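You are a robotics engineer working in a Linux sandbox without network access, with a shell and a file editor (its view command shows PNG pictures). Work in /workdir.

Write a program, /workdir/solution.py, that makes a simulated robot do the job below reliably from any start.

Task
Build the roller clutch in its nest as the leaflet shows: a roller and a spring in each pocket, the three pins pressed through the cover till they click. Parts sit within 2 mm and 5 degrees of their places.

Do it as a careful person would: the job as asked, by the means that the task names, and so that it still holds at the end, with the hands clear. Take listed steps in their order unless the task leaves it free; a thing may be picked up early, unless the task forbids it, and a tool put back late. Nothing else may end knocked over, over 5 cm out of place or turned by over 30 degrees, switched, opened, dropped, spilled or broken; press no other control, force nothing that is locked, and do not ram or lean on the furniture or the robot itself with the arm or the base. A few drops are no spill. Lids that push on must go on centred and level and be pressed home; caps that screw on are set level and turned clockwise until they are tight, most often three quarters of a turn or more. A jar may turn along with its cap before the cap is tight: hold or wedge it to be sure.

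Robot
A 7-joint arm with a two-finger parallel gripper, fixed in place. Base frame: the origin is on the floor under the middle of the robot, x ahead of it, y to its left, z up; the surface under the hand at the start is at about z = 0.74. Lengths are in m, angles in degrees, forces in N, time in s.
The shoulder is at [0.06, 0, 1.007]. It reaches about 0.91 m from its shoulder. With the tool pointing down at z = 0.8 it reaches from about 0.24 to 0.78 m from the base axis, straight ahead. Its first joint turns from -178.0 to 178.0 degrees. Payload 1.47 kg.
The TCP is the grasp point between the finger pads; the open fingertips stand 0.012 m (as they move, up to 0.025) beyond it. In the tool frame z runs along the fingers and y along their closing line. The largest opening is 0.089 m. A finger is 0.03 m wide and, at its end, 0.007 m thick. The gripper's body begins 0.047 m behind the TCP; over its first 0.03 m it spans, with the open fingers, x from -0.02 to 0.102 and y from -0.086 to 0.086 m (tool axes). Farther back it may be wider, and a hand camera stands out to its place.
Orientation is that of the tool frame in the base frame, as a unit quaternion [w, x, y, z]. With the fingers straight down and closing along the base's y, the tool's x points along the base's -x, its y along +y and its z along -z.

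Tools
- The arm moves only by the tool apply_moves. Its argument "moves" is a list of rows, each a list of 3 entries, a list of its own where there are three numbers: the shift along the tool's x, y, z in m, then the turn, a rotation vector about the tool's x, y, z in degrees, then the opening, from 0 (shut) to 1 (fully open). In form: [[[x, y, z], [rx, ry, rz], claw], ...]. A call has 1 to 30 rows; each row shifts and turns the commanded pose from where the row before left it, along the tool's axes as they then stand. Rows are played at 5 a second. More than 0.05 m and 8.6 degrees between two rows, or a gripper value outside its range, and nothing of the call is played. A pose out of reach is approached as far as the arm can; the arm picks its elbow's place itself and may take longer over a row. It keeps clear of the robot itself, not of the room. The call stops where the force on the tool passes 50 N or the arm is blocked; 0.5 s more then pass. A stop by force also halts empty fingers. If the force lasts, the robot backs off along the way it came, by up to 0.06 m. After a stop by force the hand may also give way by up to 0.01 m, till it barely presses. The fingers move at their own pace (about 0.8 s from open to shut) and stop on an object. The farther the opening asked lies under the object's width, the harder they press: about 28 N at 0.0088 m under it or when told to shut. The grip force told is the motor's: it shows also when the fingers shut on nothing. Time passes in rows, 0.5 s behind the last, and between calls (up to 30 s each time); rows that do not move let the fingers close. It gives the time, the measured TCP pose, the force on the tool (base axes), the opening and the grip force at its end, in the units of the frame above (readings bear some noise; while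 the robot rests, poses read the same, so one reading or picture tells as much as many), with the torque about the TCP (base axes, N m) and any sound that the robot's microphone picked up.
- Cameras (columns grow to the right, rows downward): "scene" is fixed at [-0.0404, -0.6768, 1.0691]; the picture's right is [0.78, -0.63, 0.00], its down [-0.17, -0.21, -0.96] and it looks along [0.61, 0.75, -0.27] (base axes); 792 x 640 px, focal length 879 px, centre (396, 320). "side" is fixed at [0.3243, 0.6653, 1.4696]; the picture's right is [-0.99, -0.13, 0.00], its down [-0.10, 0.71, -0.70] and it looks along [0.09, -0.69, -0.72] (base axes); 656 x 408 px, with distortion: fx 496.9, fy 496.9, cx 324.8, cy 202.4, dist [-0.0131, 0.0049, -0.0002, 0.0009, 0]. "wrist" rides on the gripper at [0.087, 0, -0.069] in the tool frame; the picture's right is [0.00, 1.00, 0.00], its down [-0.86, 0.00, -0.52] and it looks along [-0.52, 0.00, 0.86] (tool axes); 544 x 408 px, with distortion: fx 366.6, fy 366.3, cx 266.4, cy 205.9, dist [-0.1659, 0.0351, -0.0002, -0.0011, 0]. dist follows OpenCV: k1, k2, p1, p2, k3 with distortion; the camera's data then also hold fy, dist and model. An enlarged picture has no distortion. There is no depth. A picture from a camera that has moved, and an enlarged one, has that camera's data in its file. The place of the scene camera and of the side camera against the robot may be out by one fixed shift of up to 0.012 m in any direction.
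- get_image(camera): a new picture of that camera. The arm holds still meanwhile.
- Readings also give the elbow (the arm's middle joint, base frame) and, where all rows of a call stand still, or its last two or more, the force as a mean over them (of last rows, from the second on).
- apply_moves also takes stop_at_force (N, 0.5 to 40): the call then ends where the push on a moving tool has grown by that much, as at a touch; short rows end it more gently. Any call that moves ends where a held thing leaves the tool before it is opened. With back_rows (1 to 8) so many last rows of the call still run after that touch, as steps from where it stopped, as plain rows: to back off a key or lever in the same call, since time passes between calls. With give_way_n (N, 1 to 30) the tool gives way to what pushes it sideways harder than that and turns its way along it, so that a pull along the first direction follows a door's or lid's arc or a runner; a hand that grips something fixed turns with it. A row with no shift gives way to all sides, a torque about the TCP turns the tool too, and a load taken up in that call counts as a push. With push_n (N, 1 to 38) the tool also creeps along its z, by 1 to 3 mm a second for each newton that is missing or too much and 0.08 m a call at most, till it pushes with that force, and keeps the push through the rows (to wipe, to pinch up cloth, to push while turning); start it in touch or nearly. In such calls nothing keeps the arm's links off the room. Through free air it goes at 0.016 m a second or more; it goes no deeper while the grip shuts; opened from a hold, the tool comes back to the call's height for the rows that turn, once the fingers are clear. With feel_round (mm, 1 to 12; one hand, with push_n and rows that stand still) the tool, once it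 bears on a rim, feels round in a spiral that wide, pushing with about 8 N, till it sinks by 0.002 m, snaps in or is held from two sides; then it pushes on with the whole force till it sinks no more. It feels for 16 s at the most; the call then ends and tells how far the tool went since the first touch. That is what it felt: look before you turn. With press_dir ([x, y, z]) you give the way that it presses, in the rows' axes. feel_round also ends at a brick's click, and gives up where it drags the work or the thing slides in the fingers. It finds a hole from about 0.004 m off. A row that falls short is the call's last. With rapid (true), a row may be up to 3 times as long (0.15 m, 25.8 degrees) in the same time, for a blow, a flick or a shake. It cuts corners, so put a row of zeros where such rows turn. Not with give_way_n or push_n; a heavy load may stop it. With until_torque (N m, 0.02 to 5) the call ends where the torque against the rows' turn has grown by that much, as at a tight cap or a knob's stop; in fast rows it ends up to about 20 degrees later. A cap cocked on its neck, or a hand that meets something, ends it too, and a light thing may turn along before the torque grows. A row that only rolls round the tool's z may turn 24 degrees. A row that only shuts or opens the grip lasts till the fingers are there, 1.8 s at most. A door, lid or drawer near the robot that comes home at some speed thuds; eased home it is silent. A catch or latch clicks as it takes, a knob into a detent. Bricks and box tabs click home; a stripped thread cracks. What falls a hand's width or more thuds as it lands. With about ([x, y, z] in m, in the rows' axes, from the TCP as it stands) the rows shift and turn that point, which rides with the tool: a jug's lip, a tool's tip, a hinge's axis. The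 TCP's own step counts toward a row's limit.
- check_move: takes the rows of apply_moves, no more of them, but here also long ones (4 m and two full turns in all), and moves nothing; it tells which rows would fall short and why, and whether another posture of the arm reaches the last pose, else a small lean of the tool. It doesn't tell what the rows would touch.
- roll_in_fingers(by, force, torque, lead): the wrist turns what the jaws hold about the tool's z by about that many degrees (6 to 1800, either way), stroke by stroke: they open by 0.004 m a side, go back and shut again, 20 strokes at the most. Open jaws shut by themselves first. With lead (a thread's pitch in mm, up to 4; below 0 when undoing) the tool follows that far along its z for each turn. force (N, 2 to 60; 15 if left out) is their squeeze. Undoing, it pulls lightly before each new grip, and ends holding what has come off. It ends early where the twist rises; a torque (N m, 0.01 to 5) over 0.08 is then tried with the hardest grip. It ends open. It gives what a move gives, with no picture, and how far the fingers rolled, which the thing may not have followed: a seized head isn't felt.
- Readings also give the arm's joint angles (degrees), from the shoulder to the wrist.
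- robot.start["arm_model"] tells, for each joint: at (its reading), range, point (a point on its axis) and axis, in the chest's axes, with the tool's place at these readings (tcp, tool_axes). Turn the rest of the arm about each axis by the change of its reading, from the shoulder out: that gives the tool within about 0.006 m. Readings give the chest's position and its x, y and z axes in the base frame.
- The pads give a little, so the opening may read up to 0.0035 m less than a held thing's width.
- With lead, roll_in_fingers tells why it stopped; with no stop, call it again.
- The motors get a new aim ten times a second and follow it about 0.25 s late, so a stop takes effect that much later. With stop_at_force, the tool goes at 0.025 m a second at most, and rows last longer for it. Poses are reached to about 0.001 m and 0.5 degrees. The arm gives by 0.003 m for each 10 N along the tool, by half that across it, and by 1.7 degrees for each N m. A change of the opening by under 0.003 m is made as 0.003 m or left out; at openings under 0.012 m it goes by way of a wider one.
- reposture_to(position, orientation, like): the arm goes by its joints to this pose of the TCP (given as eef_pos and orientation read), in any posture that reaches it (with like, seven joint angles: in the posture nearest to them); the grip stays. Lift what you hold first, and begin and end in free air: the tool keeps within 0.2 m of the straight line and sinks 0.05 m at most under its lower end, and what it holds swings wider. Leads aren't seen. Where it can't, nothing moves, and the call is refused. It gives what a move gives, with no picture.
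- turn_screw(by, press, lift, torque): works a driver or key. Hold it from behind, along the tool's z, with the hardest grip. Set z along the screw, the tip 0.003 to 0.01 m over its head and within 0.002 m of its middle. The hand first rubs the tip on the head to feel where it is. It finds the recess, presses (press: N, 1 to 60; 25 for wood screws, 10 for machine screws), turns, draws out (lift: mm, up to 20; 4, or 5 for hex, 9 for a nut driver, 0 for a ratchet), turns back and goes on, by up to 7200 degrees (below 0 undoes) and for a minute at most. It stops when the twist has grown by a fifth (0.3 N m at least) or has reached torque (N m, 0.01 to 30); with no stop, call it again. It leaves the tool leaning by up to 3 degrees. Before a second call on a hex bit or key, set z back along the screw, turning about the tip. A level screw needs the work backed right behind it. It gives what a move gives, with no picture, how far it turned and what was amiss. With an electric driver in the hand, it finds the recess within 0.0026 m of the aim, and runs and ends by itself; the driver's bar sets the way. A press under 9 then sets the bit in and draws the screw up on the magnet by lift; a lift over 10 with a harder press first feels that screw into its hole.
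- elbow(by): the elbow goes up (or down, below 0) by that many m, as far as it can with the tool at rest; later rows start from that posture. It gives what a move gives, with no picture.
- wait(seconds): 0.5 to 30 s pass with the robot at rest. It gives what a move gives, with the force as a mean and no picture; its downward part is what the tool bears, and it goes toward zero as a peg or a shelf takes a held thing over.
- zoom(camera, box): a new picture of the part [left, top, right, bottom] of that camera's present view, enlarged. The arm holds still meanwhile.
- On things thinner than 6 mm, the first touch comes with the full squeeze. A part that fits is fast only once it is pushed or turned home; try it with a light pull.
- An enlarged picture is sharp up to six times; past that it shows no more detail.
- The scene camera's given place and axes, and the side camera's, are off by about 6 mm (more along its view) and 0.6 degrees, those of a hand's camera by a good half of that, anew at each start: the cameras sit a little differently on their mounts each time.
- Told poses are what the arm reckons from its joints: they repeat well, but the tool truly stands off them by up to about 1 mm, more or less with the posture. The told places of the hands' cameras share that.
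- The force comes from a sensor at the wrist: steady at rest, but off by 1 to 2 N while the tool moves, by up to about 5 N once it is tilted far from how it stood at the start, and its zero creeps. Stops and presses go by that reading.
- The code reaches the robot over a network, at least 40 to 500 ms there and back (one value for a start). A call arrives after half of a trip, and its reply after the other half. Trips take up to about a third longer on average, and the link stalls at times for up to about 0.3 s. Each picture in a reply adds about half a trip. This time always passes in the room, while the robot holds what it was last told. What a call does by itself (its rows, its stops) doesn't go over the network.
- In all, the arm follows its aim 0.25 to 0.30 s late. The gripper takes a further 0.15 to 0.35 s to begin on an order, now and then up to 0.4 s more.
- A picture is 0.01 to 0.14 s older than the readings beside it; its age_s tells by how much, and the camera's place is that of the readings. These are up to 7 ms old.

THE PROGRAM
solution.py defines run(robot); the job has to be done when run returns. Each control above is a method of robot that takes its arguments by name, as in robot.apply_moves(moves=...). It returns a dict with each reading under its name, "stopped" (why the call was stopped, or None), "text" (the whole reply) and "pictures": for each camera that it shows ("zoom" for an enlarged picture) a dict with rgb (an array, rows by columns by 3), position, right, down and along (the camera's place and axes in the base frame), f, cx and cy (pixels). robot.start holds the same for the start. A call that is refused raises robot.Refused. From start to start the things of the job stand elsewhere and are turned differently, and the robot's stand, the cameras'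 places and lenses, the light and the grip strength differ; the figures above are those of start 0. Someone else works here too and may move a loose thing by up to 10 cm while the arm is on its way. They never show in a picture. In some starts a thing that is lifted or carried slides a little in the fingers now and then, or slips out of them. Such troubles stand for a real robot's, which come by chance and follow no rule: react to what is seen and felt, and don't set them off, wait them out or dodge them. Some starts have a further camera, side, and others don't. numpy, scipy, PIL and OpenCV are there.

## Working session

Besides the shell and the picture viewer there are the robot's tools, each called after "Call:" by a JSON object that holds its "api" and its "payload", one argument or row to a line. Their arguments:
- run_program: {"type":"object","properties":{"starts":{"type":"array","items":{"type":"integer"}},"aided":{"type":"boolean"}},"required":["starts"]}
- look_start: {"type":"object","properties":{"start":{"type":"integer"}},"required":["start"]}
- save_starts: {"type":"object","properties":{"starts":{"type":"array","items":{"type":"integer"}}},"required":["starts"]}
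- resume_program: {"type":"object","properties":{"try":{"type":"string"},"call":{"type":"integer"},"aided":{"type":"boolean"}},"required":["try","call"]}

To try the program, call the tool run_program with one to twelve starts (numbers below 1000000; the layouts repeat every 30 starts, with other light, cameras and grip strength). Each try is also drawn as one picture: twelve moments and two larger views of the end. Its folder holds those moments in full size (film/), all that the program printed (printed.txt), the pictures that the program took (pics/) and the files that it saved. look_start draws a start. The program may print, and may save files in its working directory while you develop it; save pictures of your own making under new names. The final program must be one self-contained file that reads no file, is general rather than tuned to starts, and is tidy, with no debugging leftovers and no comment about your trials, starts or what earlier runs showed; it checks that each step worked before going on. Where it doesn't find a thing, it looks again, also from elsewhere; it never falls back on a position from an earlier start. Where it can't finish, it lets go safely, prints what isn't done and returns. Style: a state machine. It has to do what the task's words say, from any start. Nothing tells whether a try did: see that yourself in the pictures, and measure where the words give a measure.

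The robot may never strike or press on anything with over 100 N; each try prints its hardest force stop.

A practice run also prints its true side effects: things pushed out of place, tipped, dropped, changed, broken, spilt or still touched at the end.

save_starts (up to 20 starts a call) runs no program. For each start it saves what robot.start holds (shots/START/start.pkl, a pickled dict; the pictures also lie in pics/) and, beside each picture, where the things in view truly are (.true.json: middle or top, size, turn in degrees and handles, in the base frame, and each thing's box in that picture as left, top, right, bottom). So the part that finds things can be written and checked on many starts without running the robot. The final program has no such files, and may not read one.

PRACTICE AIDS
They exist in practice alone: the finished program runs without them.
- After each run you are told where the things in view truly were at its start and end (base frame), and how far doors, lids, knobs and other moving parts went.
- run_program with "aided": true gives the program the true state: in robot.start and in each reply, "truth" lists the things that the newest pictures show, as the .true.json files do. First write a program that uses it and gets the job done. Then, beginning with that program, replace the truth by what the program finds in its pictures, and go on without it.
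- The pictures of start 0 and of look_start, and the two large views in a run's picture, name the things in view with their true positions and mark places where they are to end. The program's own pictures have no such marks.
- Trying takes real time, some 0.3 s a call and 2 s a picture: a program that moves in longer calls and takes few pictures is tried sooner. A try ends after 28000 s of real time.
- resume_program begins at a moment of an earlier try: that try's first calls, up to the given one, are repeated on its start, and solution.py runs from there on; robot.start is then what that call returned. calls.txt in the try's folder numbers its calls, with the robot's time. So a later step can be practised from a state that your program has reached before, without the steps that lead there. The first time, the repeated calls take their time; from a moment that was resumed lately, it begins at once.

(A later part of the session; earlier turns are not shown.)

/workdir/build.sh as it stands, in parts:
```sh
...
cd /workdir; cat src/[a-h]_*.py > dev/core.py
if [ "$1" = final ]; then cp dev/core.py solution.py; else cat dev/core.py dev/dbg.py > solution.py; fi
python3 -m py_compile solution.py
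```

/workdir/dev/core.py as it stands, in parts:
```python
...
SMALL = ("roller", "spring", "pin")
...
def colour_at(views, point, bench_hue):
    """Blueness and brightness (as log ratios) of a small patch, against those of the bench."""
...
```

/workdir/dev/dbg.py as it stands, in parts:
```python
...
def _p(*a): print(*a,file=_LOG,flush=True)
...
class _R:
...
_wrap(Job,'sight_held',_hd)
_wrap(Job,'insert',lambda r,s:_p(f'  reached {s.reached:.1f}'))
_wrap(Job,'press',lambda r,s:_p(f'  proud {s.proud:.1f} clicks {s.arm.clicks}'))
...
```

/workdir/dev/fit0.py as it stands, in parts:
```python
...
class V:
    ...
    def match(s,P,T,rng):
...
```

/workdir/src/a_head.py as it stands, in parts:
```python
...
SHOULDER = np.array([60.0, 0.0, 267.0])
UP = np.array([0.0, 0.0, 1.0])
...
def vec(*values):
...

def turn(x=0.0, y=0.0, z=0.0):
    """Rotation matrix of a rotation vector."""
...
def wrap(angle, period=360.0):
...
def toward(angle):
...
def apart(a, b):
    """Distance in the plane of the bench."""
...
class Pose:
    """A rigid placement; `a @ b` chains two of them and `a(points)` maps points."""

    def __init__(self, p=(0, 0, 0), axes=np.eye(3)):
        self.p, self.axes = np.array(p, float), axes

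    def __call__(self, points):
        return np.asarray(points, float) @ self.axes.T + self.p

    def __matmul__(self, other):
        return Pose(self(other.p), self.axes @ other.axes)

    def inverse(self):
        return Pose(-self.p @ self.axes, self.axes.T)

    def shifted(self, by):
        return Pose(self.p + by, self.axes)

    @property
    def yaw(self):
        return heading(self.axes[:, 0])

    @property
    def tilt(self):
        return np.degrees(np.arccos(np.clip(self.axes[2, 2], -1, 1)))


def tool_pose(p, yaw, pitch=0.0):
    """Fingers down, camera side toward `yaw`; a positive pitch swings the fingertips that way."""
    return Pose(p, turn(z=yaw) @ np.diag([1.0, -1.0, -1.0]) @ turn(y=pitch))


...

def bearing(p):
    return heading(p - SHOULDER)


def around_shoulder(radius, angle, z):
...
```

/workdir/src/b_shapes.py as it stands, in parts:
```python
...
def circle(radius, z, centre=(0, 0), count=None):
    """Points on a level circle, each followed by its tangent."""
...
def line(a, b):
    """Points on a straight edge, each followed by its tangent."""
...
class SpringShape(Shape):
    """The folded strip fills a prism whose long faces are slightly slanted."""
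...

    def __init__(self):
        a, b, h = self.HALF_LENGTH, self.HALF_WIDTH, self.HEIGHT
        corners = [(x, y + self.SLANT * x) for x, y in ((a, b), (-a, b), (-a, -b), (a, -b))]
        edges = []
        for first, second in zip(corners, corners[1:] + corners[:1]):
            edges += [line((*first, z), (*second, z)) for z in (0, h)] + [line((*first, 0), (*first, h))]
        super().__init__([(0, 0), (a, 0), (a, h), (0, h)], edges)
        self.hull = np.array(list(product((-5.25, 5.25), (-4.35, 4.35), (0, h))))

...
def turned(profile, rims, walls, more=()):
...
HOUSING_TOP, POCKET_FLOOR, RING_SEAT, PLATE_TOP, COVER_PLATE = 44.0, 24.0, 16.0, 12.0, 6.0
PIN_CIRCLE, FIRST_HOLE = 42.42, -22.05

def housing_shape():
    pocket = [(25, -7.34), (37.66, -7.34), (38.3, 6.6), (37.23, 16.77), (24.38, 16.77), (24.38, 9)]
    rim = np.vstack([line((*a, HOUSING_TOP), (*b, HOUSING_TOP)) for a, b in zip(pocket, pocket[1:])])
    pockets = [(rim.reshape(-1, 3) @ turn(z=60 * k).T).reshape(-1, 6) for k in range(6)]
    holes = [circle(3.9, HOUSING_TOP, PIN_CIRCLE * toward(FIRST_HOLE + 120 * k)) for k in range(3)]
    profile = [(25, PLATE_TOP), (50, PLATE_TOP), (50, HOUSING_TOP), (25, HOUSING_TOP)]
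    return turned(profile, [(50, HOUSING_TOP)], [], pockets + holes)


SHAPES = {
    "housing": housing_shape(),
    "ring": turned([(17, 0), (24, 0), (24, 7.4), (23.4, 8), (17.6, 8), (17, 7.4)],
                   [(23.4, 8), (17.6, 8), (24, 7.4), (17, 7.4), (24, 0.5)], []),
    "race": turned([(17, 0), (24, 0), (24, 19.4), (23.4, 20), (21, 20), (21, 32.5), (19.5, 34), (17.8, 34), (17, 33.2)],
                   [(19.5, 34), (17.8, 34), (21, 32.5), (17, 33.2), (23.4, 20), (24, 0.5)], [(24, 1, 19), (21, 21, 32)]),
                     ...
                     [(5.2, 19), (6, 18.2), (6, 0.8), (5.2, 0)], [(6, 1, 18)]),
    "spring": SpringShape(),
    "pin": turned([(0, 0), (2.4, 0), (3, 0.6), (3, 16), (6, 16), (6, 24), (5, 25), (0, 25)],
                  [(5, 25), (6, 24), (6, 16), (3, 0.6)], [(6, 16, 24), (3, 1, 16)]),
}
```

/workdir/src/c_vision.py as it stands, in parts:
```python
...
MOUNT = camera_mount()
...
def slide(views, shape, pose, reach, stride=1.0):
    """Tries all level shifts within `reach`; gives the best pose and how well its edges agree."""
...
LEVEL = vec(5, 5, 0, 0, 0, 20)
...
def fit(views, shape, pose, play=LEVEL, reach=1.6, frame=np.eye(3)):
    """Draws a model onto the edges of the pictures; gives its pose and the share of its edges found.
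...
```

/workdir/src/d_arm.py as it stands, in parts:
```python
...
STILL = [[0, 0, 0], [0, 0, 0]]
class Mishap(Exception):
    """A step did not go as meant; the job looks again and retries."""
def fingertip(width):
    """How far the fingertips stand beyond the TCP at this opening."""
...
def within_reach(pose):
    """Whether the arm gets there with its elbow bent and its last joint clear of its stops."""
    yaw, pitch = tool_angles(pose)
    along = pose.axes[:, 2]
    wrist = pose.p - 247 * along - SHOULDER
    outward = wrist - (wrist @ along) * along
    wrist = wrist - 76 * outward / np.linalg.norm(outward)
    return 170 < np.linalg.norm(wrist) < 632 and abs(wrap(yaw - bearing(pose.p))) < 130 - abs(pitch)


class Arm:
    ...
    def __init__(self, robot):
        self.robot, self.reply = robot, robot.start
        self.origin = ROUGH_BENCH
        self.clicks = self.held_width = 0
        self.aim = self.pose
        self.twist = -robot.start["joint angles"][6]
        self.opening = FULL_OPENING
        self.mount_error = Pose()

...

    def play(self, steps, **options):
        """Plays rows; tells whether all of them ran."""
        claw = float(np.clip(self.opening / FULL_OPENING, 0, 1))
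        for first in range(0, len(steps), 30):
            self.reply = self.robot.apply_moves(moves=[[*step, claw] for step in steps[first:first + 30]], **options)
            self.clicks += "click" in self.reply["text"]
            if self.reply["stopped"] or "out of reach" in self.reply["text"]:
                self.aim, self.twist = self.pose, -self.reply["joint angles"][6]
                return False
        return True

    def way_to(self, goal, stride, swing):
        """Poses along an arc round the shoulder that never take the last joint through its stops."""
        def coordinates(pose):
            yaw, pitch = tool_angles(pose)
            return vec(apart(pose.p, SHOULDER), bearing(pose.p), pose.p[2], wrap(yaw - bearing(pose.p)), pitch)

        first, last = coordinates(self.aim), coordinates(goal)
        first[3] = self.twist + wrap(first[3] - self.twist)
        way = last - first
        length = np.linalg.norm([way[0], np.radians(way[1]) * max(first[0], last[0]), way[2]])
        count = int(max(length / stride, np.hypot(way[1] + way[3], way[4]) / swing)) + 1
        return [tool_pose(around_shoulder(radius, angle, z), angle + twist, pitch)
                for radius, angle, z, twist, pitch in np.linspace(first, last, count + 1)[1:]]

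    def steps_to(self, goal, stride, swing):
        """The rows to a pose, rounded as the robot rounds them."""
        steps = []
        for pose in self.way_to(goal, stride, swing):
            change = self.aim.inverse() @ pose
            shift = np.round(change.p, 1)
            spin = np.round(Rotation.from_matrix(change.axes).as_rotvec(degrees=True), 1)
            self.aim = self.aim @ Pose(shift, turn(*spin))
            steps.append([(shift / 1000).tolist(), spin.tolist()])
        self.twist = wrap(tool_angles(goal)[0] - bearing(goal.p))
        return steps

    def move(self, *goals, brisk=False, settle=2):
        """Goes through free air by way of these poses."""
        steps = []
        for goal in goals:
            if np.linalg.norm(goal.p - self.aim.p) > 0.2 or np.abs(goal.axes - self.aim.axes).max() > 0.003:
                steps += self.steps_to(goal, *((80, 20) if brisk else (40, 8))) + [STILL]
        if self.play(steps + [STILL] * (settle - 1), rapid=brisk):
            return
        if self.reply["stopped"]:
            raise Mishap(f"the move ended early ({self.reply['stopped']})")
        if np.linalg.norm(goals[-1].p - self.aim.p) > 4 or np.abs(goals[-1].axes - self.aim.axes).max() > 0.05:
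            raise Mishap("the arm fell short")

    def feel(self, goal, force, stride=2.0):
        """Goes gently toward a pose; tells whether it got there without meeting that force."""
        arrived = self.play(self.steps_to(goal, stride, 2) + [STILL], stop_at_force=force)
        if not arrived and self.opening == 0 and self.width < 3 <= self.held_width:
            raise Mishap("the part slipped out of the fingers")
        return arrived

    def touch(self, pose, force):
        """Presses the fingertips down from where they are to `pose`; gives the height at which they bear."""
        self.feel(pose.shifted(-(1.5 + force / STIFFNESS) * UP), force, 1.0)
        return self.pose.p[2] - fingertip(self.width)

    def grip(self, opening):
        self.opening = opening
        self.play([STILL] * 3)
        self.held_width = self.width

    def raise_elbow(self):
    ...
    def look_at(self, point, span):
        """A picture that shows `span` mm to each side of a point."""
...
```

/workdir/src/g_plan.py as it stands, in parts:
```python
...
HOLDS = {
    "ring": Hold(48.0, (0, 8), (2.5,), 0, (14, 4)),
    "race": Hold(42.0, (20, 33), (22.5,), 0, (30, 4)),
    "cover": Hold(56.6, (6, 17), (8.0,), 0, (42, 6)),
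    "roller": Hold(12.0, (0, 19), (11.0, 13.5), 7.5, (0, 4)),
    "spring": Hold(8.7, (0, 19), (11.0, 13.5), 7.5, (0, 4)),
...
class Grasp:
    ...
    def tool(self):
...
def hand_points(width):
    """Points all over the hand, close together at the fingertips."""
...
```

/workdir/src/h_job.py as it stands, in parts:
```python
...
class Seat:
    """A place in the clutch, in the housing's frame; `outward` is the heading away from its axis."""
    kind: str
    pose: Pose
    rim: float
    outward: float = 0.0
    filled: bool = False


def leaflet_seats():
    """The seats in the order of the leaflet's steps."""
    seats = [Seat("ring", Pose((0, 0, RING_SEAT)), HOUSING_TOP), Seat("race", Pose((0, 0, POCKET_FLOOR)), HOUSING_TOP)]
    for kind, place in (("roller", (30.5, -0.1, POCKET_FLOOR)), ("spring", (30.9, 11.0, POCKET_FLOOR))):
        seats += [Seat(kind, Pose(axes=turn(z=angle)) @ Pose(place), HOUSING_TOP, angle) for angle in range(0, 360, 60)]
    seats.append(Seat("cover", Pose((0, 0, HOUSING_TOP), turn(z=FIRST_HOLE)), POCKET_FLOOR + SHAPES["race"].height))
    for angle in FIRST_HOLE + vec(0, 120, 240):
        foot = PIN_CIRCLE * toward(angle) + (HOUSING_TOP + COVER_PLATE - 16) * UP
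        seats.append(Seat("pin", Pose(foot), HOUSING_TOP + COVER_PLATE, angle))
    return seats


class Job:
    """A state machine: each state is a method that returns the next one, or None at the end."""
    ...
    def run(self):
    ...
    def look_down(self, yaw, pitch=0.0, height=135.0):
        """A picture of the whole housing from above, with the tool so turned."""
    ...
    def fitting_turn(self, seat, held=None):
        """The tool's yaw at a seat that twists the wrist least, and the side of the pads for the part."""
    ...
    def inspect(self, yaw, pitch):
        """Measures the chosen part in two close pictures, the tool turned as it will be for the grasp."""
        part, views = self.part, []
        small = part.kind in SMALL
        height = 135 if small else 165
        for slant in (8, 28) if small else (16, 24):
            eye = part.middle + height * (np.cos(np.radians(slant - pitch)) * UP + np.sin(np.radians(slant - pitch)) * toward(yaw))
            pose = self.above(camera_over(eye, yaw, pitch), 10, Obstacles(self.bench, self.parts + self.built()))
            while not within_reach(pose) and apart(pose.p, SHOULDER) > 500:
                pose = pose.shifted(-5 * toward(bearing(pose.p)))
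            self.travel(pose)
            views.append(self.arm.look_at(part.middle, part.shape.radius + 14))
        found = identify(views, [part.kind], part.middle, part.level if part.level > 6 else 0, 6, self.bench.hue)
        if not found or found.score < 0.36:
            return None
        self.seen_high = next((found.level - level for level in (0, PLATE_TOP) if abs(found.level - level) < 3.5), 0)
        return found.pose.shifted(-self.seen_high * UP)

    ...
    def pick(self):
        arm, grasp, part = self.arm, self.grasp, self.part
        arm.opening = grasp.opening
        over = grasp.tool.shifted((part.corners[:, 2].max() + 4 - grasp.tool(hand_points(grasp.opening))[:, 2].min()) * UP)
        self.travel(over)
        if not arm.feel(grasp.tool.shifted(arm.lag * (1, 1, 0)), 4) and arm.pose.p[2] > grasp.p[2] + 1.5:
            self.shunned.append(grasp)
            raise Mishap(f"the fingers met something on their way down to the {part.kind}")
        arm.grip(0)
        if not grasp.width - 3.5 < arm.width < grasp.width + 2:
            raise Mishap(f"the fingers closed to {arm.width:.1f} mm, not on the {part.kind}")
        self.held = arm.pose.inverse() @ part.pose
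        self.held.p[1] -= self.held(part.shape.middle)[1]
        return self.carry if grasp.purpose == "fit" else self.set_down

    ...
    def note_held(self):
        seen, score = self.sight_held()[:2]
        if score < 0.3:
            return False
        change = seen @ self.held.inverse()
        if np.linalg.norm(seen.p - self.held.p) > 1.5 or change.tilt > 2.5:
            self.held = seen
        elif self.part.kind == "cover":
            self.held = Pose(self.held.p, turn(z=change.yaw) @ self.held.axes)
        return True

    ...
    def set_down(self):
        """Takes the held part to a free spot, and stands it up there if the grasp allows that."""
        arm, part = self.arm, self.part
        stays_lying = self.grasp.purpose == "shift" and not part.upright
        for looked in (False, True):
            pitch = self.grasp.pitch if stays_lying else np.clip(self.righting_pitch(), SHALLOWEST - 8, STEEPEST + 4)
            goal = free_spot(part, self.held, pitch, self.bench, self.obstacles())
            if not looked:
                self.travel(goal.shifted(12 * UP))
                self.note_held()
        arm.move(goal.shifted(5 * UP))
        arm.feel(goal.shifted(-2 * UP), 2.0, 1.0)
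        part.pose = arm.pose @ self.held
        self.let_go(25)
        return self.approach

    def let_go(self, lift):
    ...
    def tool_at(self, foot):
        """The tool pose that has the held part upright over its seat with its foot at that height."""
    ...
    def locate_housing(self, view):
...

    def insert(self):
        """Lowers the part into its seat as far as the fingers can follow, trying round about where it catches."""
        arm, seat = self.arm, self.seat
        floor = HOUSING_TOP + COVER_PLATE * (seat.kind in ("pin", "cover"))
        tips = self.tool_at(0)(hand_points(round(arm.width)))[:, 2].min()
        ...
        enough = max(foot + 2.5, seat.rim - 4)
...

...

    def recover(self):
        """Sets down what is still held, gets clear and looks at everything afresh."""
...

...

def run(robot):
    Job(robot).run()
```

```bash
cd /workdir && cat > dev/ed.py <<'E'
def sub(f,a,b,n=1):
    f='/workdir/'+f; s=open(f).read(); assert a in s,(f,a); open(f,'w').write(s.replace(a,b) if n==0 else s.replace(a,b,n))
def between(f,a,b,new):
    f='/workdir/'+f; s=open(f).read(); i=s.index(a); j=s.index(b,i+1) if b else len(s); open(f,'w').write(s[:i]+new+s[j:])
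E
python3 - <<'E'
import sys; sys.path.insert(0,'/workdir/dev')
from ed import *
between('src/a_head.py','def tool_pose','def bearing','''def tool_pose(p, yaw, pitch=0.0, roll=0.0):
    """Fingers down, camera side toward `yaw`; a positive pitch swings the fingertips that way."""
    return Pose(p, turn(z=yaw) @ turn(y=-pitch) @ turn(x=180 + roll))


def tool_angles(pose):
    """Yaw, pitch and roll as `tool_pose` takes them."""
    axes = pose.axes
    return pose.yaw, np.degrees(np.arcsin(axes[2, 0])), np.degrees(np.arctan2(-axes[2, 1], -axes[2, 2]))


''')
sub('src/d_arm.py','    yaw, pitch = tool_angles(pose)\n    along','    yaw, pitch, _ = tool_angles(pose)\n    along')
between('src/d_arm.py','        def coordinates','    def steps_to','''        def coordinates(pose):
            yaw, pitch, roll = tool_angles(pose)
            return vec(apart(pose.p, SHOULDER), bearing(pose.p), pose.p[2], wrap(yaw - bearing(pose.p)), pitch, roll)

        first, last = coordinates(self.aim), coordinates(goal)
        first[3] = self.twist + wrap(first[3] - self.twist)
        way = last - first
        length = np.linalg.norm([way[0], np.radians(way[1]) * max(first[0], last[0]), way[2]])
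        count = int(max(length / stride, (np.hypot(way[1] + way[3], way[4]) + abs(way[5])) / swing)) + 1
        return [tool_pose(around_shoulder(radius, angle, z), angle + twist, pitch, roll)
                for radius, angle, z, twist, pitch, roll in np.linspace(first, last, count + 1)[1:]]

''')
sub('src/d_arm.py','wrap(tool_angles(goal)[0] - bearing','wrap(goal.yaw - bearing')
between('src/d_arm.py','    @property\n    def lag','    def play','''    @property
    def force(self):
        return vec(*self.reply.get("mean force", self.reply["ft_force"]))

''')
sub('src/d_arm.py','self.clicks += "click" in self.reply["text"]','self.clicks += any(sound in str(self.reply.get("heard")) for sound in ("snap", "click"))')
sub('src/d_arm.py','''        if self.play(steps + [STILL] * (settle - 1), rapid=brisk):
            return
''','''        if self.play(steps + [STILL] * (settle - 1), rapid=brisk):
            drift = self.pose.p - self.aim.p
            self.aim = self.aim.shifted(drift - 0.6 * np.clip(drift, -0.8, 0.8))
            return
''')
between('src/d_arm.py','    def feel','    def touch','''    def feel(self, *goals, force, stride=2.0):
        """Goes gently by way of these poses; tells whether it got there without meeting that force."""
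        arrived = self.play([step for goal in goals for step in self.steps_to(goal, stride, 2)] + [STILL], stop_at_force=force)
        if "left the tool" in (self.reply["stopped"] or ""):
            raise Mishap("the part slipped out of the fingers")
        return arrived

    def relax(self, unloaded):
        """Gives way to a sideways load, which would fling the held part as the fingers open."""
        for _ in range(4):
            push = (self.force - unloaded) * (1, 1, 0)
            if np.linalg.norm(push) < 1.1:
                break
            self.play(self.steps_to(self.aim.shifted(0.5 * push / np.linalg.norm(push)), 5, 5) + [STILL] * 2)

''')
sub('src/d_arm.py','* UP), force, 1.0)','* UP), force=force, stride=1.0)')
sub('src/d_arm.py','        self.held_width = self.width\n',''); sub('src/d_arm.py','self.clicks = self.held_width = 0','self.clicks = 0')
sub('src/b_shapes.py','42.42, -22.05','42.17, -22.05')
sub('src/b_shapes.py','[(25, -7.34), (37.66, -7.34), (38.3, 6.6), (37.23, 16.77), (24.38, 16.77), (24.38, 9)]','[(25, -7.29), (37.4, -7.29), (38.03, 6.55), (36.97, 16.65), (24.21, 16.65), (24.21, 9)]')
sub('src/b_shapes.py','[(50, HOUSING_TOP)], [], pockets','[(49.75, HOUSING_TOP)], [], pockets')
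sub('src/b_shapes.py','''    "spring": SpringShape(),
''','''    "spring": SpringShape(),
    "roller end": turned([(0, 18), (6, 18), (5.2, 19), (0, 19)], [], [], [circle(5.2, 19, count=60)]),
''')
sub('src/g_plan.py','(11.0, 13.5)','(13.2, 14.7)',0)
sub('src/h_job.py','(30.5, -0.1, POCKET_FLOOR)','(30.4, 0.0, POCKET_FLOOR)'); sub('src/h_job.py','(30.9, 11.0, POCKET_FLOOR)','(30.7, 11.0, POCKET_FLOOR)')
sub('src/h_job.py','arm.feel(grasp.tool.shifted(arm.lag * (1, 1, 0)), 4)','arm.feel(grasp.tool, force=4)')
sub('src/h_job.py','arm.feel(goal.shifted(-2 * UP), 2.0, 1.0)','arm.feel(goal.shifted(-2 * UP), force=2, stride=1.0)')
sub('src/h_job.py','''        if not found or found.score < 0.36:''','''        if not found or found.score < 0.33 or fit(views[1:], part.shape, found.pose, LEVEL, 0.6)[1] < 0.3:''')
sub('src/h_job.py','''        if np.linalg.norm(seen.p - self.held.p) > 1.5 or change.tilt > 2.5:''','''        sight = self.held.p - MOUNT.p
        across = np.linalg.norm(np.cross(seen.p - self.held.p, sight)) / np.linalg.norm(sight)
        if across > 1.2 or np.linalg.norm(seen.p - self.held.p) > 3 or change.tilt > 3:''')
between('src/h_job.py','    def insert(self)','    def recover','''    def wedge_in(self, offset):
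        """Slips the spring in at a slant between the pocket's end and a roller that is in its way."""
        frame, edge = self.housing @ self.seat.pose, vec(0, -4.35, 0)
        upright = frame.inverse() @ self.tool_at(POCKET_FLOOR).shifted(offset)
        slant = 20 if self.crowding < 5 else 30

        def leaning(angle, along, depth):
            """The spring's low edge that far from the pocket's end and that deep in it."""
            place = (0, POCKET_END - self.seat_along - along, HOUSING_TOP - POCKET_FLOOR - depth)
            return frame @ Pose(place, turn(x=angle)) @ Pose(-edge) @ upright

        width, slope = 8.7 * np.cos(np.radians(slant)), np.tan(np.radians(slant))
        self.arm.move(self.tool_at(self.seat.rim + 6), leaning(slant, 0.5, -3))
        way = [leaning(slant, 0.5, 0.5 * slope - 0.3), leaning(slant, width + 0.5, (width + 0.5) * slope - 0.5)]
        way += [leaning(angle, 8.7 * np.cos(np.radians(angle)) + 0.5, width * slope) for angle in np.linspace(slant, 0, 5)[1:]]
        return self.arm.feel(*way, force=12, stride=1.0)

    def insert(self):
        """Lowers the part into its seat as far as the fingers can follow, trying round about where it catches."""
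        arm, seat = self.arm, self.seat
        floor = HOUSING_TOP + COVER_PLATE * (seat.kind in ("pin", "cover"))
        tips = self.tool_at(0)(hand_points(round(arm.width)))[:, 2].min()
        foot = max(seat.pose.p[2] - 1.0, floor + 0.6 - tips)
        enough = {"ring": foot + 1, "race": 27, "cover": 46, "pin": 42}.get(seat.kind, 39.5)
        self.seat_along, self.crowding = 11.0, self.seats[self.seats.index(seat) - 6].along if seat.kind == "spring" else 0
        offsets = [(0, 0), (0.7, 0), (-0.7, 0), (0, 0.7), (0, -0.7), (0.8, 0.7), (-0.8, 0.7), (0.8, -0.7), (-0.8, -0.7), (1.5, 0), (-1.5, 0)]
        tries = [(offset, False) for offset in offsets] if self.crowding < 1.2 else []
        if seat.kind == "spring":
            tries = tries[:7] + [((out, 0), True) for out in (0, 0.7, -0.7, 0, 1.3, -1.3)] + tries[7:]
        for self.tried, (offset, slanted) in enumerate(tries):
            offset = turn(z=self.housing.yaw + seat.outward) @ (*offset, 0)
            arm.move(self.tool_at(seat.rim + 2.5).shifted(offset))
            unloaded = arm.force
            if slanted and not self.wedge_in(offset):
                arm.move(arm.aim.shifted(6 * UP), settle=1)
                continue
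            arm.feel(self.tool_at(foot).shifted(offset), force=10 if slanted else 5, stride=1.2)
            self.reached = (arm.pose @ self.held).p[2]
            if self.reached < enough:
                arm.relax(unloaded)
                self.let_go(seat.rim + self.part.shape.height + 3 - self.reached - tips)
                self.parts.remove(self.part)
                return self.press
            arm.move(arm.aim.shifted((seat.rim + 2.5 - self.reached) * UP), settle=1)
        raise Mishap(f"the {seat.kind} does not go into its place")

    def press(self):
        """Presses the part home with the fingertips, and feels whether its top is where it should be."""
        arm, seat, hold = self.arm, self.seat, HOLDS[self.seat.kind]
        arm.grip(hold.pressing[0])
        top = seat.pose.p[2] + SHAPES[seat.kind].height
        top = max(top, HOUSING_TOP) if seat.kind in SMALL else top
        spot = self.housing(seat.pose.p + hold.offset * toward(seat.outward))
        goal = tool_pose((*spot[:2], top + fingertip(arm.width)), self.fitting_turn(seat)[0])
        arm.move(Pose((*spot[:2], arm.aim.p[2]), goal.axes), settle=1)
        arm.feel(goal.shifted(4 * UP), force=4, stride=3.0)
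        clicks = arm.clicks
        if seat.kind == "pin":
            while arm.clicks == clicks and arm.force[2] < 32 and arm.aim.p[2] > goal.p[2] - 20:
                arm.play(arm.steps_to(arm.aim.shifted(-1.5 * UP), 5, 5) + [STILL] * 2)
            self.proud = arm.pose.p[2] - goal.p[2]
        else:
            self.proud = arm.touch(goal, hold.pressing[1]) - top
        arm.move(goal.shifted(30 * UP), settle=1)
        return self.check

    def find_in_pocket(self, seat):
        """The pose, in the pocket's frame, of the roller or spring in it; the camera is over the housing."""
        pocket = self.housing @ Pose(axes=turn(z=seat.outward))
        view = self.arm.look_at(pocket((30.5, 5, HOUSING_TOP)), 16)
        if seat.kind == "roller":
            shape, starts = SHAPES["roller end"], (0, 2.5, 5, 7.5, 10)
        else:
            shape, starts = SHAPES["spring end"], (11,)
        trials = [fit([view], shape, slide([view], shape, pocket @ Pose((30.5, along, POCKET_FLOOR)), 1.5, 0.5)[0], LEVEL, 0.6)
                  for along in starts]
        pose, score = max(trials, key=lambda trial: trial[1])
        return pocket.inverse() @ pose, score, colour_at([view], pose((0, 0, 19)), self.bench.hue)

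    def check(self):
        seat = self.seat
        seat.filled = True
        self.arm.opening = self.LOOKING_OPENING
        straight = bearing(self.housing.p)
        self.locate_housing(self.look_down(straight + np.clip(wrap(self.arm.aim.yaw - straight), -70, 70), 19))
        if seat.kind in ("roller", "spring"):
            seat.along = self.find_in_pocket(seat)[0].p[1]
        if seat is self.seats[7] or seat is self.seats[13] or seat is self.seats[1]:
            for other in self.seats[2:14]:
                self.find_in_pocket(other)
        self.searches = 0
        return self.choose

''')
sub('src/h_job.py','    filled: bool = False\n','    filled: bool = False\n    along: float = 0.0\n')
sub('src/b_shapes.py','PIN_CIRCLE, FIRST_HOLE = 42.17, -22.05','PIN_CIRCLE, FIRST_HOLE, POCKET_END = 42.17, -22.05, 15.85')
sub('src/b_shapes.py','    def __init__(self):\n        a, b, h','    def __init__(self, end_only=False):\n        a, b, h')
sub('src/b_shapes.py','''            edges += [line((*first, z), (*second, z)) for z in (0, h)] + [line((*first, 0), (*first, h))]
''','''            edges.append(line((*first, h), (*second, h)))
            if not end_only:
                edges += [line((*first, 0), (*second, 0)), line((*first, 0), (*first, h))]
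''')
sub('src/b_shapes.py','''    "spring": SpringShape(),
''','''    "spring": SpringShape(),
    "spring end": SpringShape(end_only=True),
''')
sub('dev/dbg.py',"_p(f'  reached {s.reached:.1f}'))","_p(f'  reached {s.reached:.1f} tried {s.tried}'))\n_wrap(Job,'find_in_pocket',lambda r,s,seat:_p(f'  pocket {seat.kind}{s.seats.index(seat)} {int(seat.filled)} r{r[0].p[0]:.1f} t{r[0].p[1]:.1f} y{r[0].yaw:.1f} s{r[1]:.2f} b{r[2][0]:.2f} l{r[2][1]:.2f}'))")
sub('dev/dbg.py',"def run(robot):\n    j=Job(_R(robot)); _J[0]=j; j.MOST_MISHAPS=6; j.run()","def run(robot):\n    import resource\n    j=Job(_R(robot)); _J[0]=j; j.MOST_MISHAPS=8; j.run(); _p('cpu',_t.process_time(),'rss',resource.getrusage(0).ru_maxrss//1000,_os.getcwd(),_os.path.exists('/workdir/src'))")
E
cat > dev/sum.py <<'E'
import sys,re,glob
for d in sorted(glob.glob(f'/workdir/runs/{sys.argv[1]}*')):
    L=[l.rstrip() for l in open(d+'/log.txt') if not l.startswith('   #')]; T='\n'.join(L)
    print('==',d.split('/')[-1],L[-1][:40] if L[-1].startswith('cpu') else 'CUT')
    cur='';out=[];seen=set()
    for l in L:
        g=re.match(r'(\w+) #(\d+) (\w*)',l)
        if g: cur=g[3]; n=g[2]; st=g[1]
        if l.startswith('!!'): out.append(f'\n  !{cur}#{n} '+re.sub(r"; the commanded.*|Mishap|the move ended early |stopped in ",'',l[3:])[:90]+'\n ')
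        if g and st=='survey' and cur: out.append(f'[survey#{n}]')
        g=re.match(r'  grasp (shift|erect).*pitch(\S+)',l)
        if g: out.append(f'[{g[1]} {cur} p{g[2]}]')
        g=re.match(r'  held .*dfoot\[(.*?)\] dmid.*rot\[(.*?)\] s(\S+)',l)
        if g:
            a=[float(x) for x in g[1].split()]; r=[float(x) for x in g[2].split()]
            if abs(a[0]*.77+a[2]*.64)>1.0 or abs(a[2])>2 or abs(r[1])>2.5 or float(g[3])<0.4: out.append(f'[slid {cur}#{n} x{a[0]:.1f} z{a[2]:.1f} r{r[1]:.0f} s{g[3]}]')
        g=re.match(r'  reached (\S+) tried (\d+)',l)
        if g and g[2]!='0': out.append(f'[{cur} try{g[2]}]')
        g=re.match(r'  proud (\S+)',l)
        if g and abs(float(g[1]))>0.8: out.append(f'[{cur} PROUD {g[1]}]')
        g=re.match(r'  inspect (None|.* s0.[0-3])',l)
        if g: out.append(f'[unseen {cur}#{n}]')
    print(' ',' '.join(out))
    P={}
    for g in re.finditer(r'pocket (\w+) 1 r(\S+) t(\S+) y(\S+)',T): P.setdefault(g[1],g)
    print('  t',[float(g[3]) for k,g in P.items() if k[0]=='r'],'yaw',[float(g[4]) for k,g in P.items() if k[0]=='s'],'snaps',T.count("'snap'"))
E
./build.sh
```

```text
(no output)
```

Call:
{"api": "run_program", "payload": {
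  "starts": [3,1,11,2]
}}

```text
start 3: the program ran to its end; ended at 1382 s after 997 calls; force stops 0; side effects: none; picture: runs/013_start3/film.png
truly, at the start (base frame, m): clutch roller middle [0.505, 0.038, 0.749], turned -41.0 degrees; accordion spring middle [0.538, 0.22, 0.749], turned -30.0 degrees; clutch roller middle [0.691, 0.209, 0.749], turned -141.0 degrees; accordion spring middle [0.675, 0.097, 0.749], turned 131.0 degrees; clutch roller middle [0.704, 0.333, 0.749], turned -166.0 degrees; accordion spring middle [0.318, 0.307, 0.749], turned -92.0 degrees; clutch roller middle [0.369, 0.227, 0.749], turned -79.0 degrees; accordion spring middle [0.739, 0.29, 0.749], turned 150.0 degrees; clutch roller middle [0.723, 0.237, 0.749], turned -133.0 degrees; accordion spring middle [0.414, 0.248, 0.749], turned 163.0 degrees; clutch roller middle [0.468, 0.005, 0.749], turned -156.0 degrees; accordion spring middle [0.667, 0.158, 0.749], turned 160.0 degrees; bronze thrust ring middle [0.423, -0.132, 0.744], turned -49.0 degrees; inner race middle [0.408, 0.117, 0.757], turned 76.0 degrees; clutch cover middle [0.643, -0.046, 0.748], turned 0.0 degrees; locking pin middle [0.505, 0.002, 0.752], turned 0.0 degrees
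truly, at the end (base frame, m): clutch roller middle [0.593, 0.135, 0.773], turned -43.0 degrees; accordion spring middle [0.599, 0.114, 0.773], turned -32.0 degrees; clutch roller middle [0.541, 0.135, 0.773], turned 170.0 degrees; accordion spring middle [0.558, 0.15, 0.773], turned -90.0 degrees; clutch roller middle [0.542, 0.104, 0.773], turned -171.0 degrees; accordion spring middle [0.536, 0.125, 0.773], turned 150.0 degrees; clutch roller middle [0.568, 0.149, 0.773], turned -30.0 degrees; accordion spring middle [0.589, 0.144, 0.773], turned -149.0 degrees; clutch roller middle [0.568, 0.089, 0.773], turned -106.0 degrees; accordion spring middle [0.547, 0.095, 0.773], turned -148.0 degrees; clutch roller middle [0.594, 0.104, 0.773], turned 50.0 degrees; accordion spring middle [0.579, 0.089, 0.773], turned -90.0 degrees; bronze thrust ring middle [0.568, 0.119, 0.76], turned -17.0 degrees; inner race middle [0.568, 0.119, 0.781], turned 70.0 degrees; clutch cover middle [0.568, 0.12, 0.793], turned 30.0 degrees; locking pin middle [0.594, 0.087, 0.787], turned -58.0 degrees
insert: the pin does not go into its place
insert: the pin does not go into its place
insert: the pin does not go into its place
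insert: the pin does not go into its place
insert: the pin does not go into its place
insert: the pin does not go into its place
insert: the pin does not go into its place
The clutch is built.

start 1: the program ran to its end; ended at 640 s after 471 calls; force stops 0; side effects: none; picture: runs/013_start1/film.png
truly, at the start (base frame, m): clutch roller middle [0.406, 0.254, 0.749], turned 108.0 degrees; accordion spring middle [0.475, 0.301, 0.749], turned -85.0 degrees; clutch roller middle [0.7, 0.258, 0.746], turned 41.0 degrees; accordion spring middle [0.438, 0.454, 0.749], turned 30.0 degrees; clutch roller middle [0.616, 0.015, 0.749], turned 126.0 degrees; accordion spring middle [0.776, 0.285, 0.749], turned 45.0 degrees; clutch roller middle [0.446, 0.223, 0.749], turned 169.0 degrees; accordion spring middle [0.65, 0.17, 0.749], turned -12.0 degrees; clutch roller middle [0.477, 0.222, 0.749], turned -18.0 degrees; accordion spring middle [0.457, 0.405, 0.749], turned -127.0 degrees; clutch roller middle [0.349, 0.249, 0.749], turned -166.0 degrees; accordion spring middle [0.408, 0.308, 0.749], turned 148.0 degrees; bronze thrust ring middle [0.684, 0.294, 0.744], turned -168.0 degrees; inner race middle [0.459, -0.007, 0.757], turned 65.0 degrees; clutch cover middle [0.4, 0.107, 0.748], turned -28.0 degrees; locking pin middle [0.621, -0.075, 0.752], turned -145.0 degrees
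truly, at the end (base frame, m): clutch roller middle [0.568, 0.09, 0.773], turned 155.0 degrees; accordion spring middle [0.475, 0.301, 0.749], turned -85.0 degrees; clutch roller middle [0.542, 0.105, 0.773], turned -150.0 degrees; accordion spring middle [0.438, 0.454, 0.749], turned 30.0 degrees; clutch roller middle [0.594, 0.105, 0.773], turned 151.0 degrees; accordion spring middle [0.776, 0.285, 0.749], turned 45.0 degrees; clutch roller middle [0.542, 0.135, 0.773], turned 110.0 degrees; accordion spring middle [0.65, 0.17, 0.749], turned -12.0 degrees; clutch roller middle [0.568, 0.15, 0.773], turned 46.0 degrees; accordion spring middle [0.457, 0.405, 0.749], turned -127.0 degrees; clutch roller middle [0.425, 0.22, 0.746], turned 121.0 degrees; accordion spring middle [0.408, 0.308, 0.749], turned 148.0 degrees; bronze thrust ring middle [0.568, 0.12, 0.76], turned 68.0 degrees; inner race middle [0.568, 0.12, 0.781], turned 78.0 degrees; clutch cover middle [0.4, 0.107, 0.748], turned -28.0 degrees; locking pin middle [0.621, -0.075, 0.752], turned -145.0 degrees
carry: the move ended early (stopped in row 11: the held thing left the tool; the commanded pose is now the measured one)
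pick: the fingers met something on their way down to the roller
pick: the arm fell short
survey: the arm fell short
survey: the arm fell short
survey: the arm fell short
survey: the arm fell short
survey: the arm fell short
survey: the arm fell short
Not done: roller, spring, spring, spring, spring, spring, spring, cover, pin, pin, pin

start 11: the program ran to its end; ended at 851 s after 555 calls; force stops 0; side effects: none; picture: runs/013_start11/film.png
truly, at the start (base frame, m): clutch roller middle [0.423, 0.498, 0.749], turned 97.0 degrees; accordion spring middle [0.461, 0.288, 0.749], turned 133.0 degrees; clutch roller middle [0.695, 0.316, 0.749], turned 103.0 degrees; accordion spring middle [0.682, 0.202, 0.749], turned -179.0 degrees; clutch roller middle [0.532, 0.043, 0.749], turned -109.0 degrees; accordion spring middle [0.375, 0.392, 0.749], turned -118.0 degrees; clutch roller middle [0.557, 0.106, 0.749], turned -87.0 degrees; accordion spring middle [0.442, 0.366, 0.749], turned 66.0 degrees; clutch roller middle [0.681, 0.398, 0.749], turned 59.0 degrees; accordion spring middle [0.706, 0.478, 0.749], turned -109.0 degrees; clutch roller middle [0.43, 0.305, 0.749], turned 81.0 degrees; accordion spring middle [0.697, 0.246, 0.749], turned 142.0 degrees; bronze thrust ring middle [0.422, 0.221, 0.744], turned -129.0 degrees; inner race middle [0.703, -0.119, 0.757], turned -104.0 degrees; clutch cover middle [0.674, 0.054, 0.748], turned 119.0 degrees; locking pin middle [0.605, 0.14, 0.752], turned 16.0 degrees
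truly, at the end (base frame, m): clutch roller middle [0.423, 0.498, 0.749], turned 97.0 degrees; accordion spring middle [0.461, 0.288, 0.749], turned 133.0 degrees; clutch roller middle [0.695, 0.316, 0.749], turned 103.0 degrees; accordion spring middle [0.682, 0.202, 0.749], turned -179.0 degrees; clutch roller middle [0.568, 0.251, 0.792], turned -69.0 degrees; accordion spring middle [0.375, 0.392, 0.749], turned -118.0 degrees; clutch roller middle [0.569, 0.262, 0.793], turned -68.0 degrees; accordion spring middle [0.442, 0.366, 0.749], turned 66.0 degrees; clutch roller middle [0.681, 0.398, 0.749], turned 59.0 degrees; accordion spring middle [0.706, 0.478, 0.749], turned -109.0 degrees; clutch roller middle [0.569, 0.25, 0.773], turned 127.0 degrees; accordion spring middle [0.697, 0.246, 0.749], turned 142.0 degrees; bronze thrust ring middle [0.568, 0.22, 0.76], turned -137.0 degrees; inner race middle [0.568, 0.22, 0.781], turned -71.0 degrees; clutch cover middle [0.674, 0.054, 0.748], turned 119.0 degrees; locking pin middle [0.605, 0.14, 0.752], turned 16.0 degrees
insert: the part slipped out of the fingers
carry: the move ended early (stopped in row 8: the held thing left the tool; the commanded pose is now the measured one)
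insert: the roller does not go into its place
insert: the roller does not go into its place
insert: the roller does not go into its place
insert: the roller does not go into its place
insert: the roller does not go into its place
insert: the roller does not go into its place
insert: the roller does not go into its place
Not done: roller, roller, roller, roller, roller, roller, spring, spring, spring, spring, spring, spring, cover, pin, pin, pin

start 2: the program ran to its end; ended at 1808 s after 1052 calls; force stops 0; side effects: none; picture: runs/013_start2/film.png
truly, at the start (base frame, m): clutch roller middle [0.598, 0.052, 0.749], turned -180.0 degrees; accordion spring middle [0.568, 0.27, 0.749], turned 19.0 degrees; clutch roller middle [0.739, 0.286, 0.749], turned 175.0 degrees; accordion spring middle [0.691, 0.296, 0.749], turned -21.0 degrees; clutch roller middle [0.483, 0.057, 0.749], turned -32.0 degrees; accordion spring middle [0.438, 0.377, 0.749], turned -34.0 degrees; clutch roller middle [0.302, 0.281, 0.749], turned 1.0 degrees; accordion spring middle [0.653, 0.299, 0.745], turned -2.0 degrees; clutch roller middle [0.556, 0.03, 0.749], turned 107.0 degrees; accordion spring middle [0.729, 0.228, 0.749], turned -101.0 degrees; clutch roller middle [0.393, 0.307, 0.749], turned -169.0 degrees; accordion spring middle [0.419, 0.255, 0.749], turned -157.0 degrees; bronze thrust ring middle [0.73, 0.019, 0.744], turned 95.0 degrees; inner race middle [0.504, -0.097, 0.757], turned 14.0 degrees; clutch cover middle [0.483, -0.257, 0.748], turned 9.0 degrees; locking pin middle [0.594, -0.098, 0.752], turned 12.0 degrees
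truly, at the end (base frame, m): clutch roller middle [0.542, 0.155, 0.773], turned -159.0 degrees; accordion spring middle [0.599, 0.163, 0.773], turned -30.0 degrees; clutch roller middle [0.594, 0.154, 0.773], turned 131.0 degrees; accordion spring middle [0.589, 0.195, 0.773], turned 29.0 degrees; clutch roller middle [0.594, 0.185, 0.773], turned -9.0 degrees; accordion spring middle [0.536, 0.175, 0.773], turned -27.0 degrees; clutch roller middle [0.542, 0.185, 0.773], turned -76.0 degrees; accordion spring middle [0.557, 0.2, 0.773], turned 90.0 degrees; clutch roller middle [0.567, 0.2, 0.773], turned -170.0 degrees; accordion spring middle [0.547, 0.145, 0.773], turned -149.0 degrees; clutch roller middle [0.568, 0.139, 0.773], turned -117.0 degrees; accordion spring middle [0.579, 0.139, 0.773], turned -90.0 degrees; bronze thrust ring middle [0.568, 0.169, 0.76], turned -15.0 degrees; inner race middle [0.568, 0.17, 0.781], turned 42.0 degrees; clutch cover middle [0.568, 0.17, 0.793], turned 30.0 degrees; locking pin middle [0.584, 0.209, 0.787], turned 89.0 degrees
insert: the pin does not go into its place
insert: the pin does not go into its place
insert: the pin does not go into its place
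insert: the pin does not go into its place
insert: the pin does not go into its place
insert: the pin does not go into its place
insert: the pin does not go into its place
insert: the pin does not go into its place
insert: the pin does not go into its place
Not done: pin
```

```bash
cd /workdir && python3 dev/sum.py 013
```

```text
== 013_start1 cpu 54.127760799 rss 386 /workdir/runs/0
  
  !roller3#147 carry ('(row 11: the held thing left the tool
  [survey#150] [shift roller4 p0] [erect roller4 p63.0] 
  !roller4#226 pick ('the fingers met something on their way down to the roller')
  [survey#231] [shift roller4 p0] [erect roller4 p63.0] [shift roller7 p0] [shift roller7 p0] [erect roller7 p63.0] 
  !roller7#394 pick ('the arm fell short')
  [survey#398] 
  !roller7#398 survey ('the arm fell short')
  [survey#411] 
  !roller7#411 survey ('the arm fell short')
  [survey#423] 
  !roller7#423 survey ('the arm fell short')
  [survey#435] 
  !roller7#435 survey ('the arm fell short')
  [survey#447] 
  !roller7#447 survey ('the arm fell short')
  [survey#459] 
  !roller7#459 survey ('the arm fell short')
 
  t [0.3, -0.4, -0.4, -0.2, 0.4] yaw [] snaps 0
== 013_start11 cpu 45.957388164 rss 367 /workdir/runs/0
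  
  !roller2#127 insert ('the part slipped out of the fingers')
  [survey#131] 
  !roller2#173 carry ('(row 8: the held thing left the tool
  [survey#176] [slid roller2#217 x-3.0 z1.0 r-5 s0.53] 
  !roller2#220 insert ('the roller does not go into its place')
  [slid roller2#267 x-3.4 z1.9 r-5 s0.50] 
  !roller2#270 insert ('the roller does not go into its place')
  [slid roller2#317 x-3.4 z2.0 r-5 s0.55] 
  !roller2#320 insert ('the roller does not go into its place')
  [slid roller2#367 x-2.2 z1.4 r-4 s0.55] 
  !roller2#370 insert ('the roller does not go into its place')
  [slid roller2#417 x-1.9 z1.1 r-3 s0.55] 
  !roller2#420 insert ('the roller does not go into its place')
  [slid roller2#467 x-3.9 z1.8 r-5 s0.53] 
  !roller2#470 insert ('the roller does not go into its place')
  [slid roller2#517 x-2.4 z1.8 r-3 s0.56] 
  !roller2#520 insert ('the roller does not go into its place')
 
  t [] yaw [] snaps 0
== 013_start2 cpu 44.746847033 rss 380 /workdir/runs/0
  [slid roller2#125 x1.9 z-0.1 r0 s0.69] [roller2 try3] [slid roller5#201 x1.1 z0.4 r0 s0.67] [roller5 try1] [shift roller6 p20] [slid roller7#262 x1.9 z-0.4 r0 s0.65] [shift spring8 p0] [shift spring8 p0] [erect spring8 p63.0] [shift spring10 p0] [pin15 try3] 
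  !pin16#563 insert ('the pin does not go into its place')
  [slid pin16#597 x1.7 z0.2 r3 s0.78] [pin16 try9] [pin16 PROUD 1.3] 
  !pin17#667 insert ('the pin does not go into its place')
  [slid pin17#701 x1.1 z0.4 r1 s0.79] 
  !pin17#717 insert ('the pin does not go into its place')
  
  !pin17#767 insert ('the pin does not go into its place')
  
  !pin17#817 insert ('the pin does not go into its place')
  
  !pin17#867 insert ('the pin does not go into its place')
  
  !pin17#917 insert ('the pin does not go into its place')
  
  !pin17#967 insert ('the pin does not go into its place')
  
  !pin17#1017 insert ('the pin does not go into its place')
 
  t [1.7, -0.2, 0.3, -0.2, 0.0, 0.5] yaw [-0.6, 1.3, 0.7, 0.1, 0.5, -0.6] snaps 2
== 013_start3 cpu 48.490497183 rss 385 /workdir/runs/0
  [roller2 try1] [shift roller4 p10] [roller6 try2] [slid spring9#313 x1.4 z0.0 r-0 s0.84] [spring11 try2] [survey#399] [shift spring13 p10] [spring13 try3] 
  !pin15#528 insert ('the pin does not go into its place')
  
  !pin15#578 insert ('the pin does not go into its place')
  
  !pin15#628 insert ('the pin does not go into its place')
  [pin15 try6] [pin16 PROUD 4.0] 
  !pin17#762 insert ('the pin does not go into its place')
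  
  !pin17#812 insert ('the pin does not go into its place')
  
  !pin17#862 insert ('the pin does not go into its place')
  
  !pin17#912 insert ('the pin does not go into its place')
  [pin17 try4]
  t [-0.2, 0.3, 0.7, 0.9, -0.5, 0.5] yaw [-0.0, -0.5, 1.4, -0.5, -1.5, 1.0] snaps 2
```

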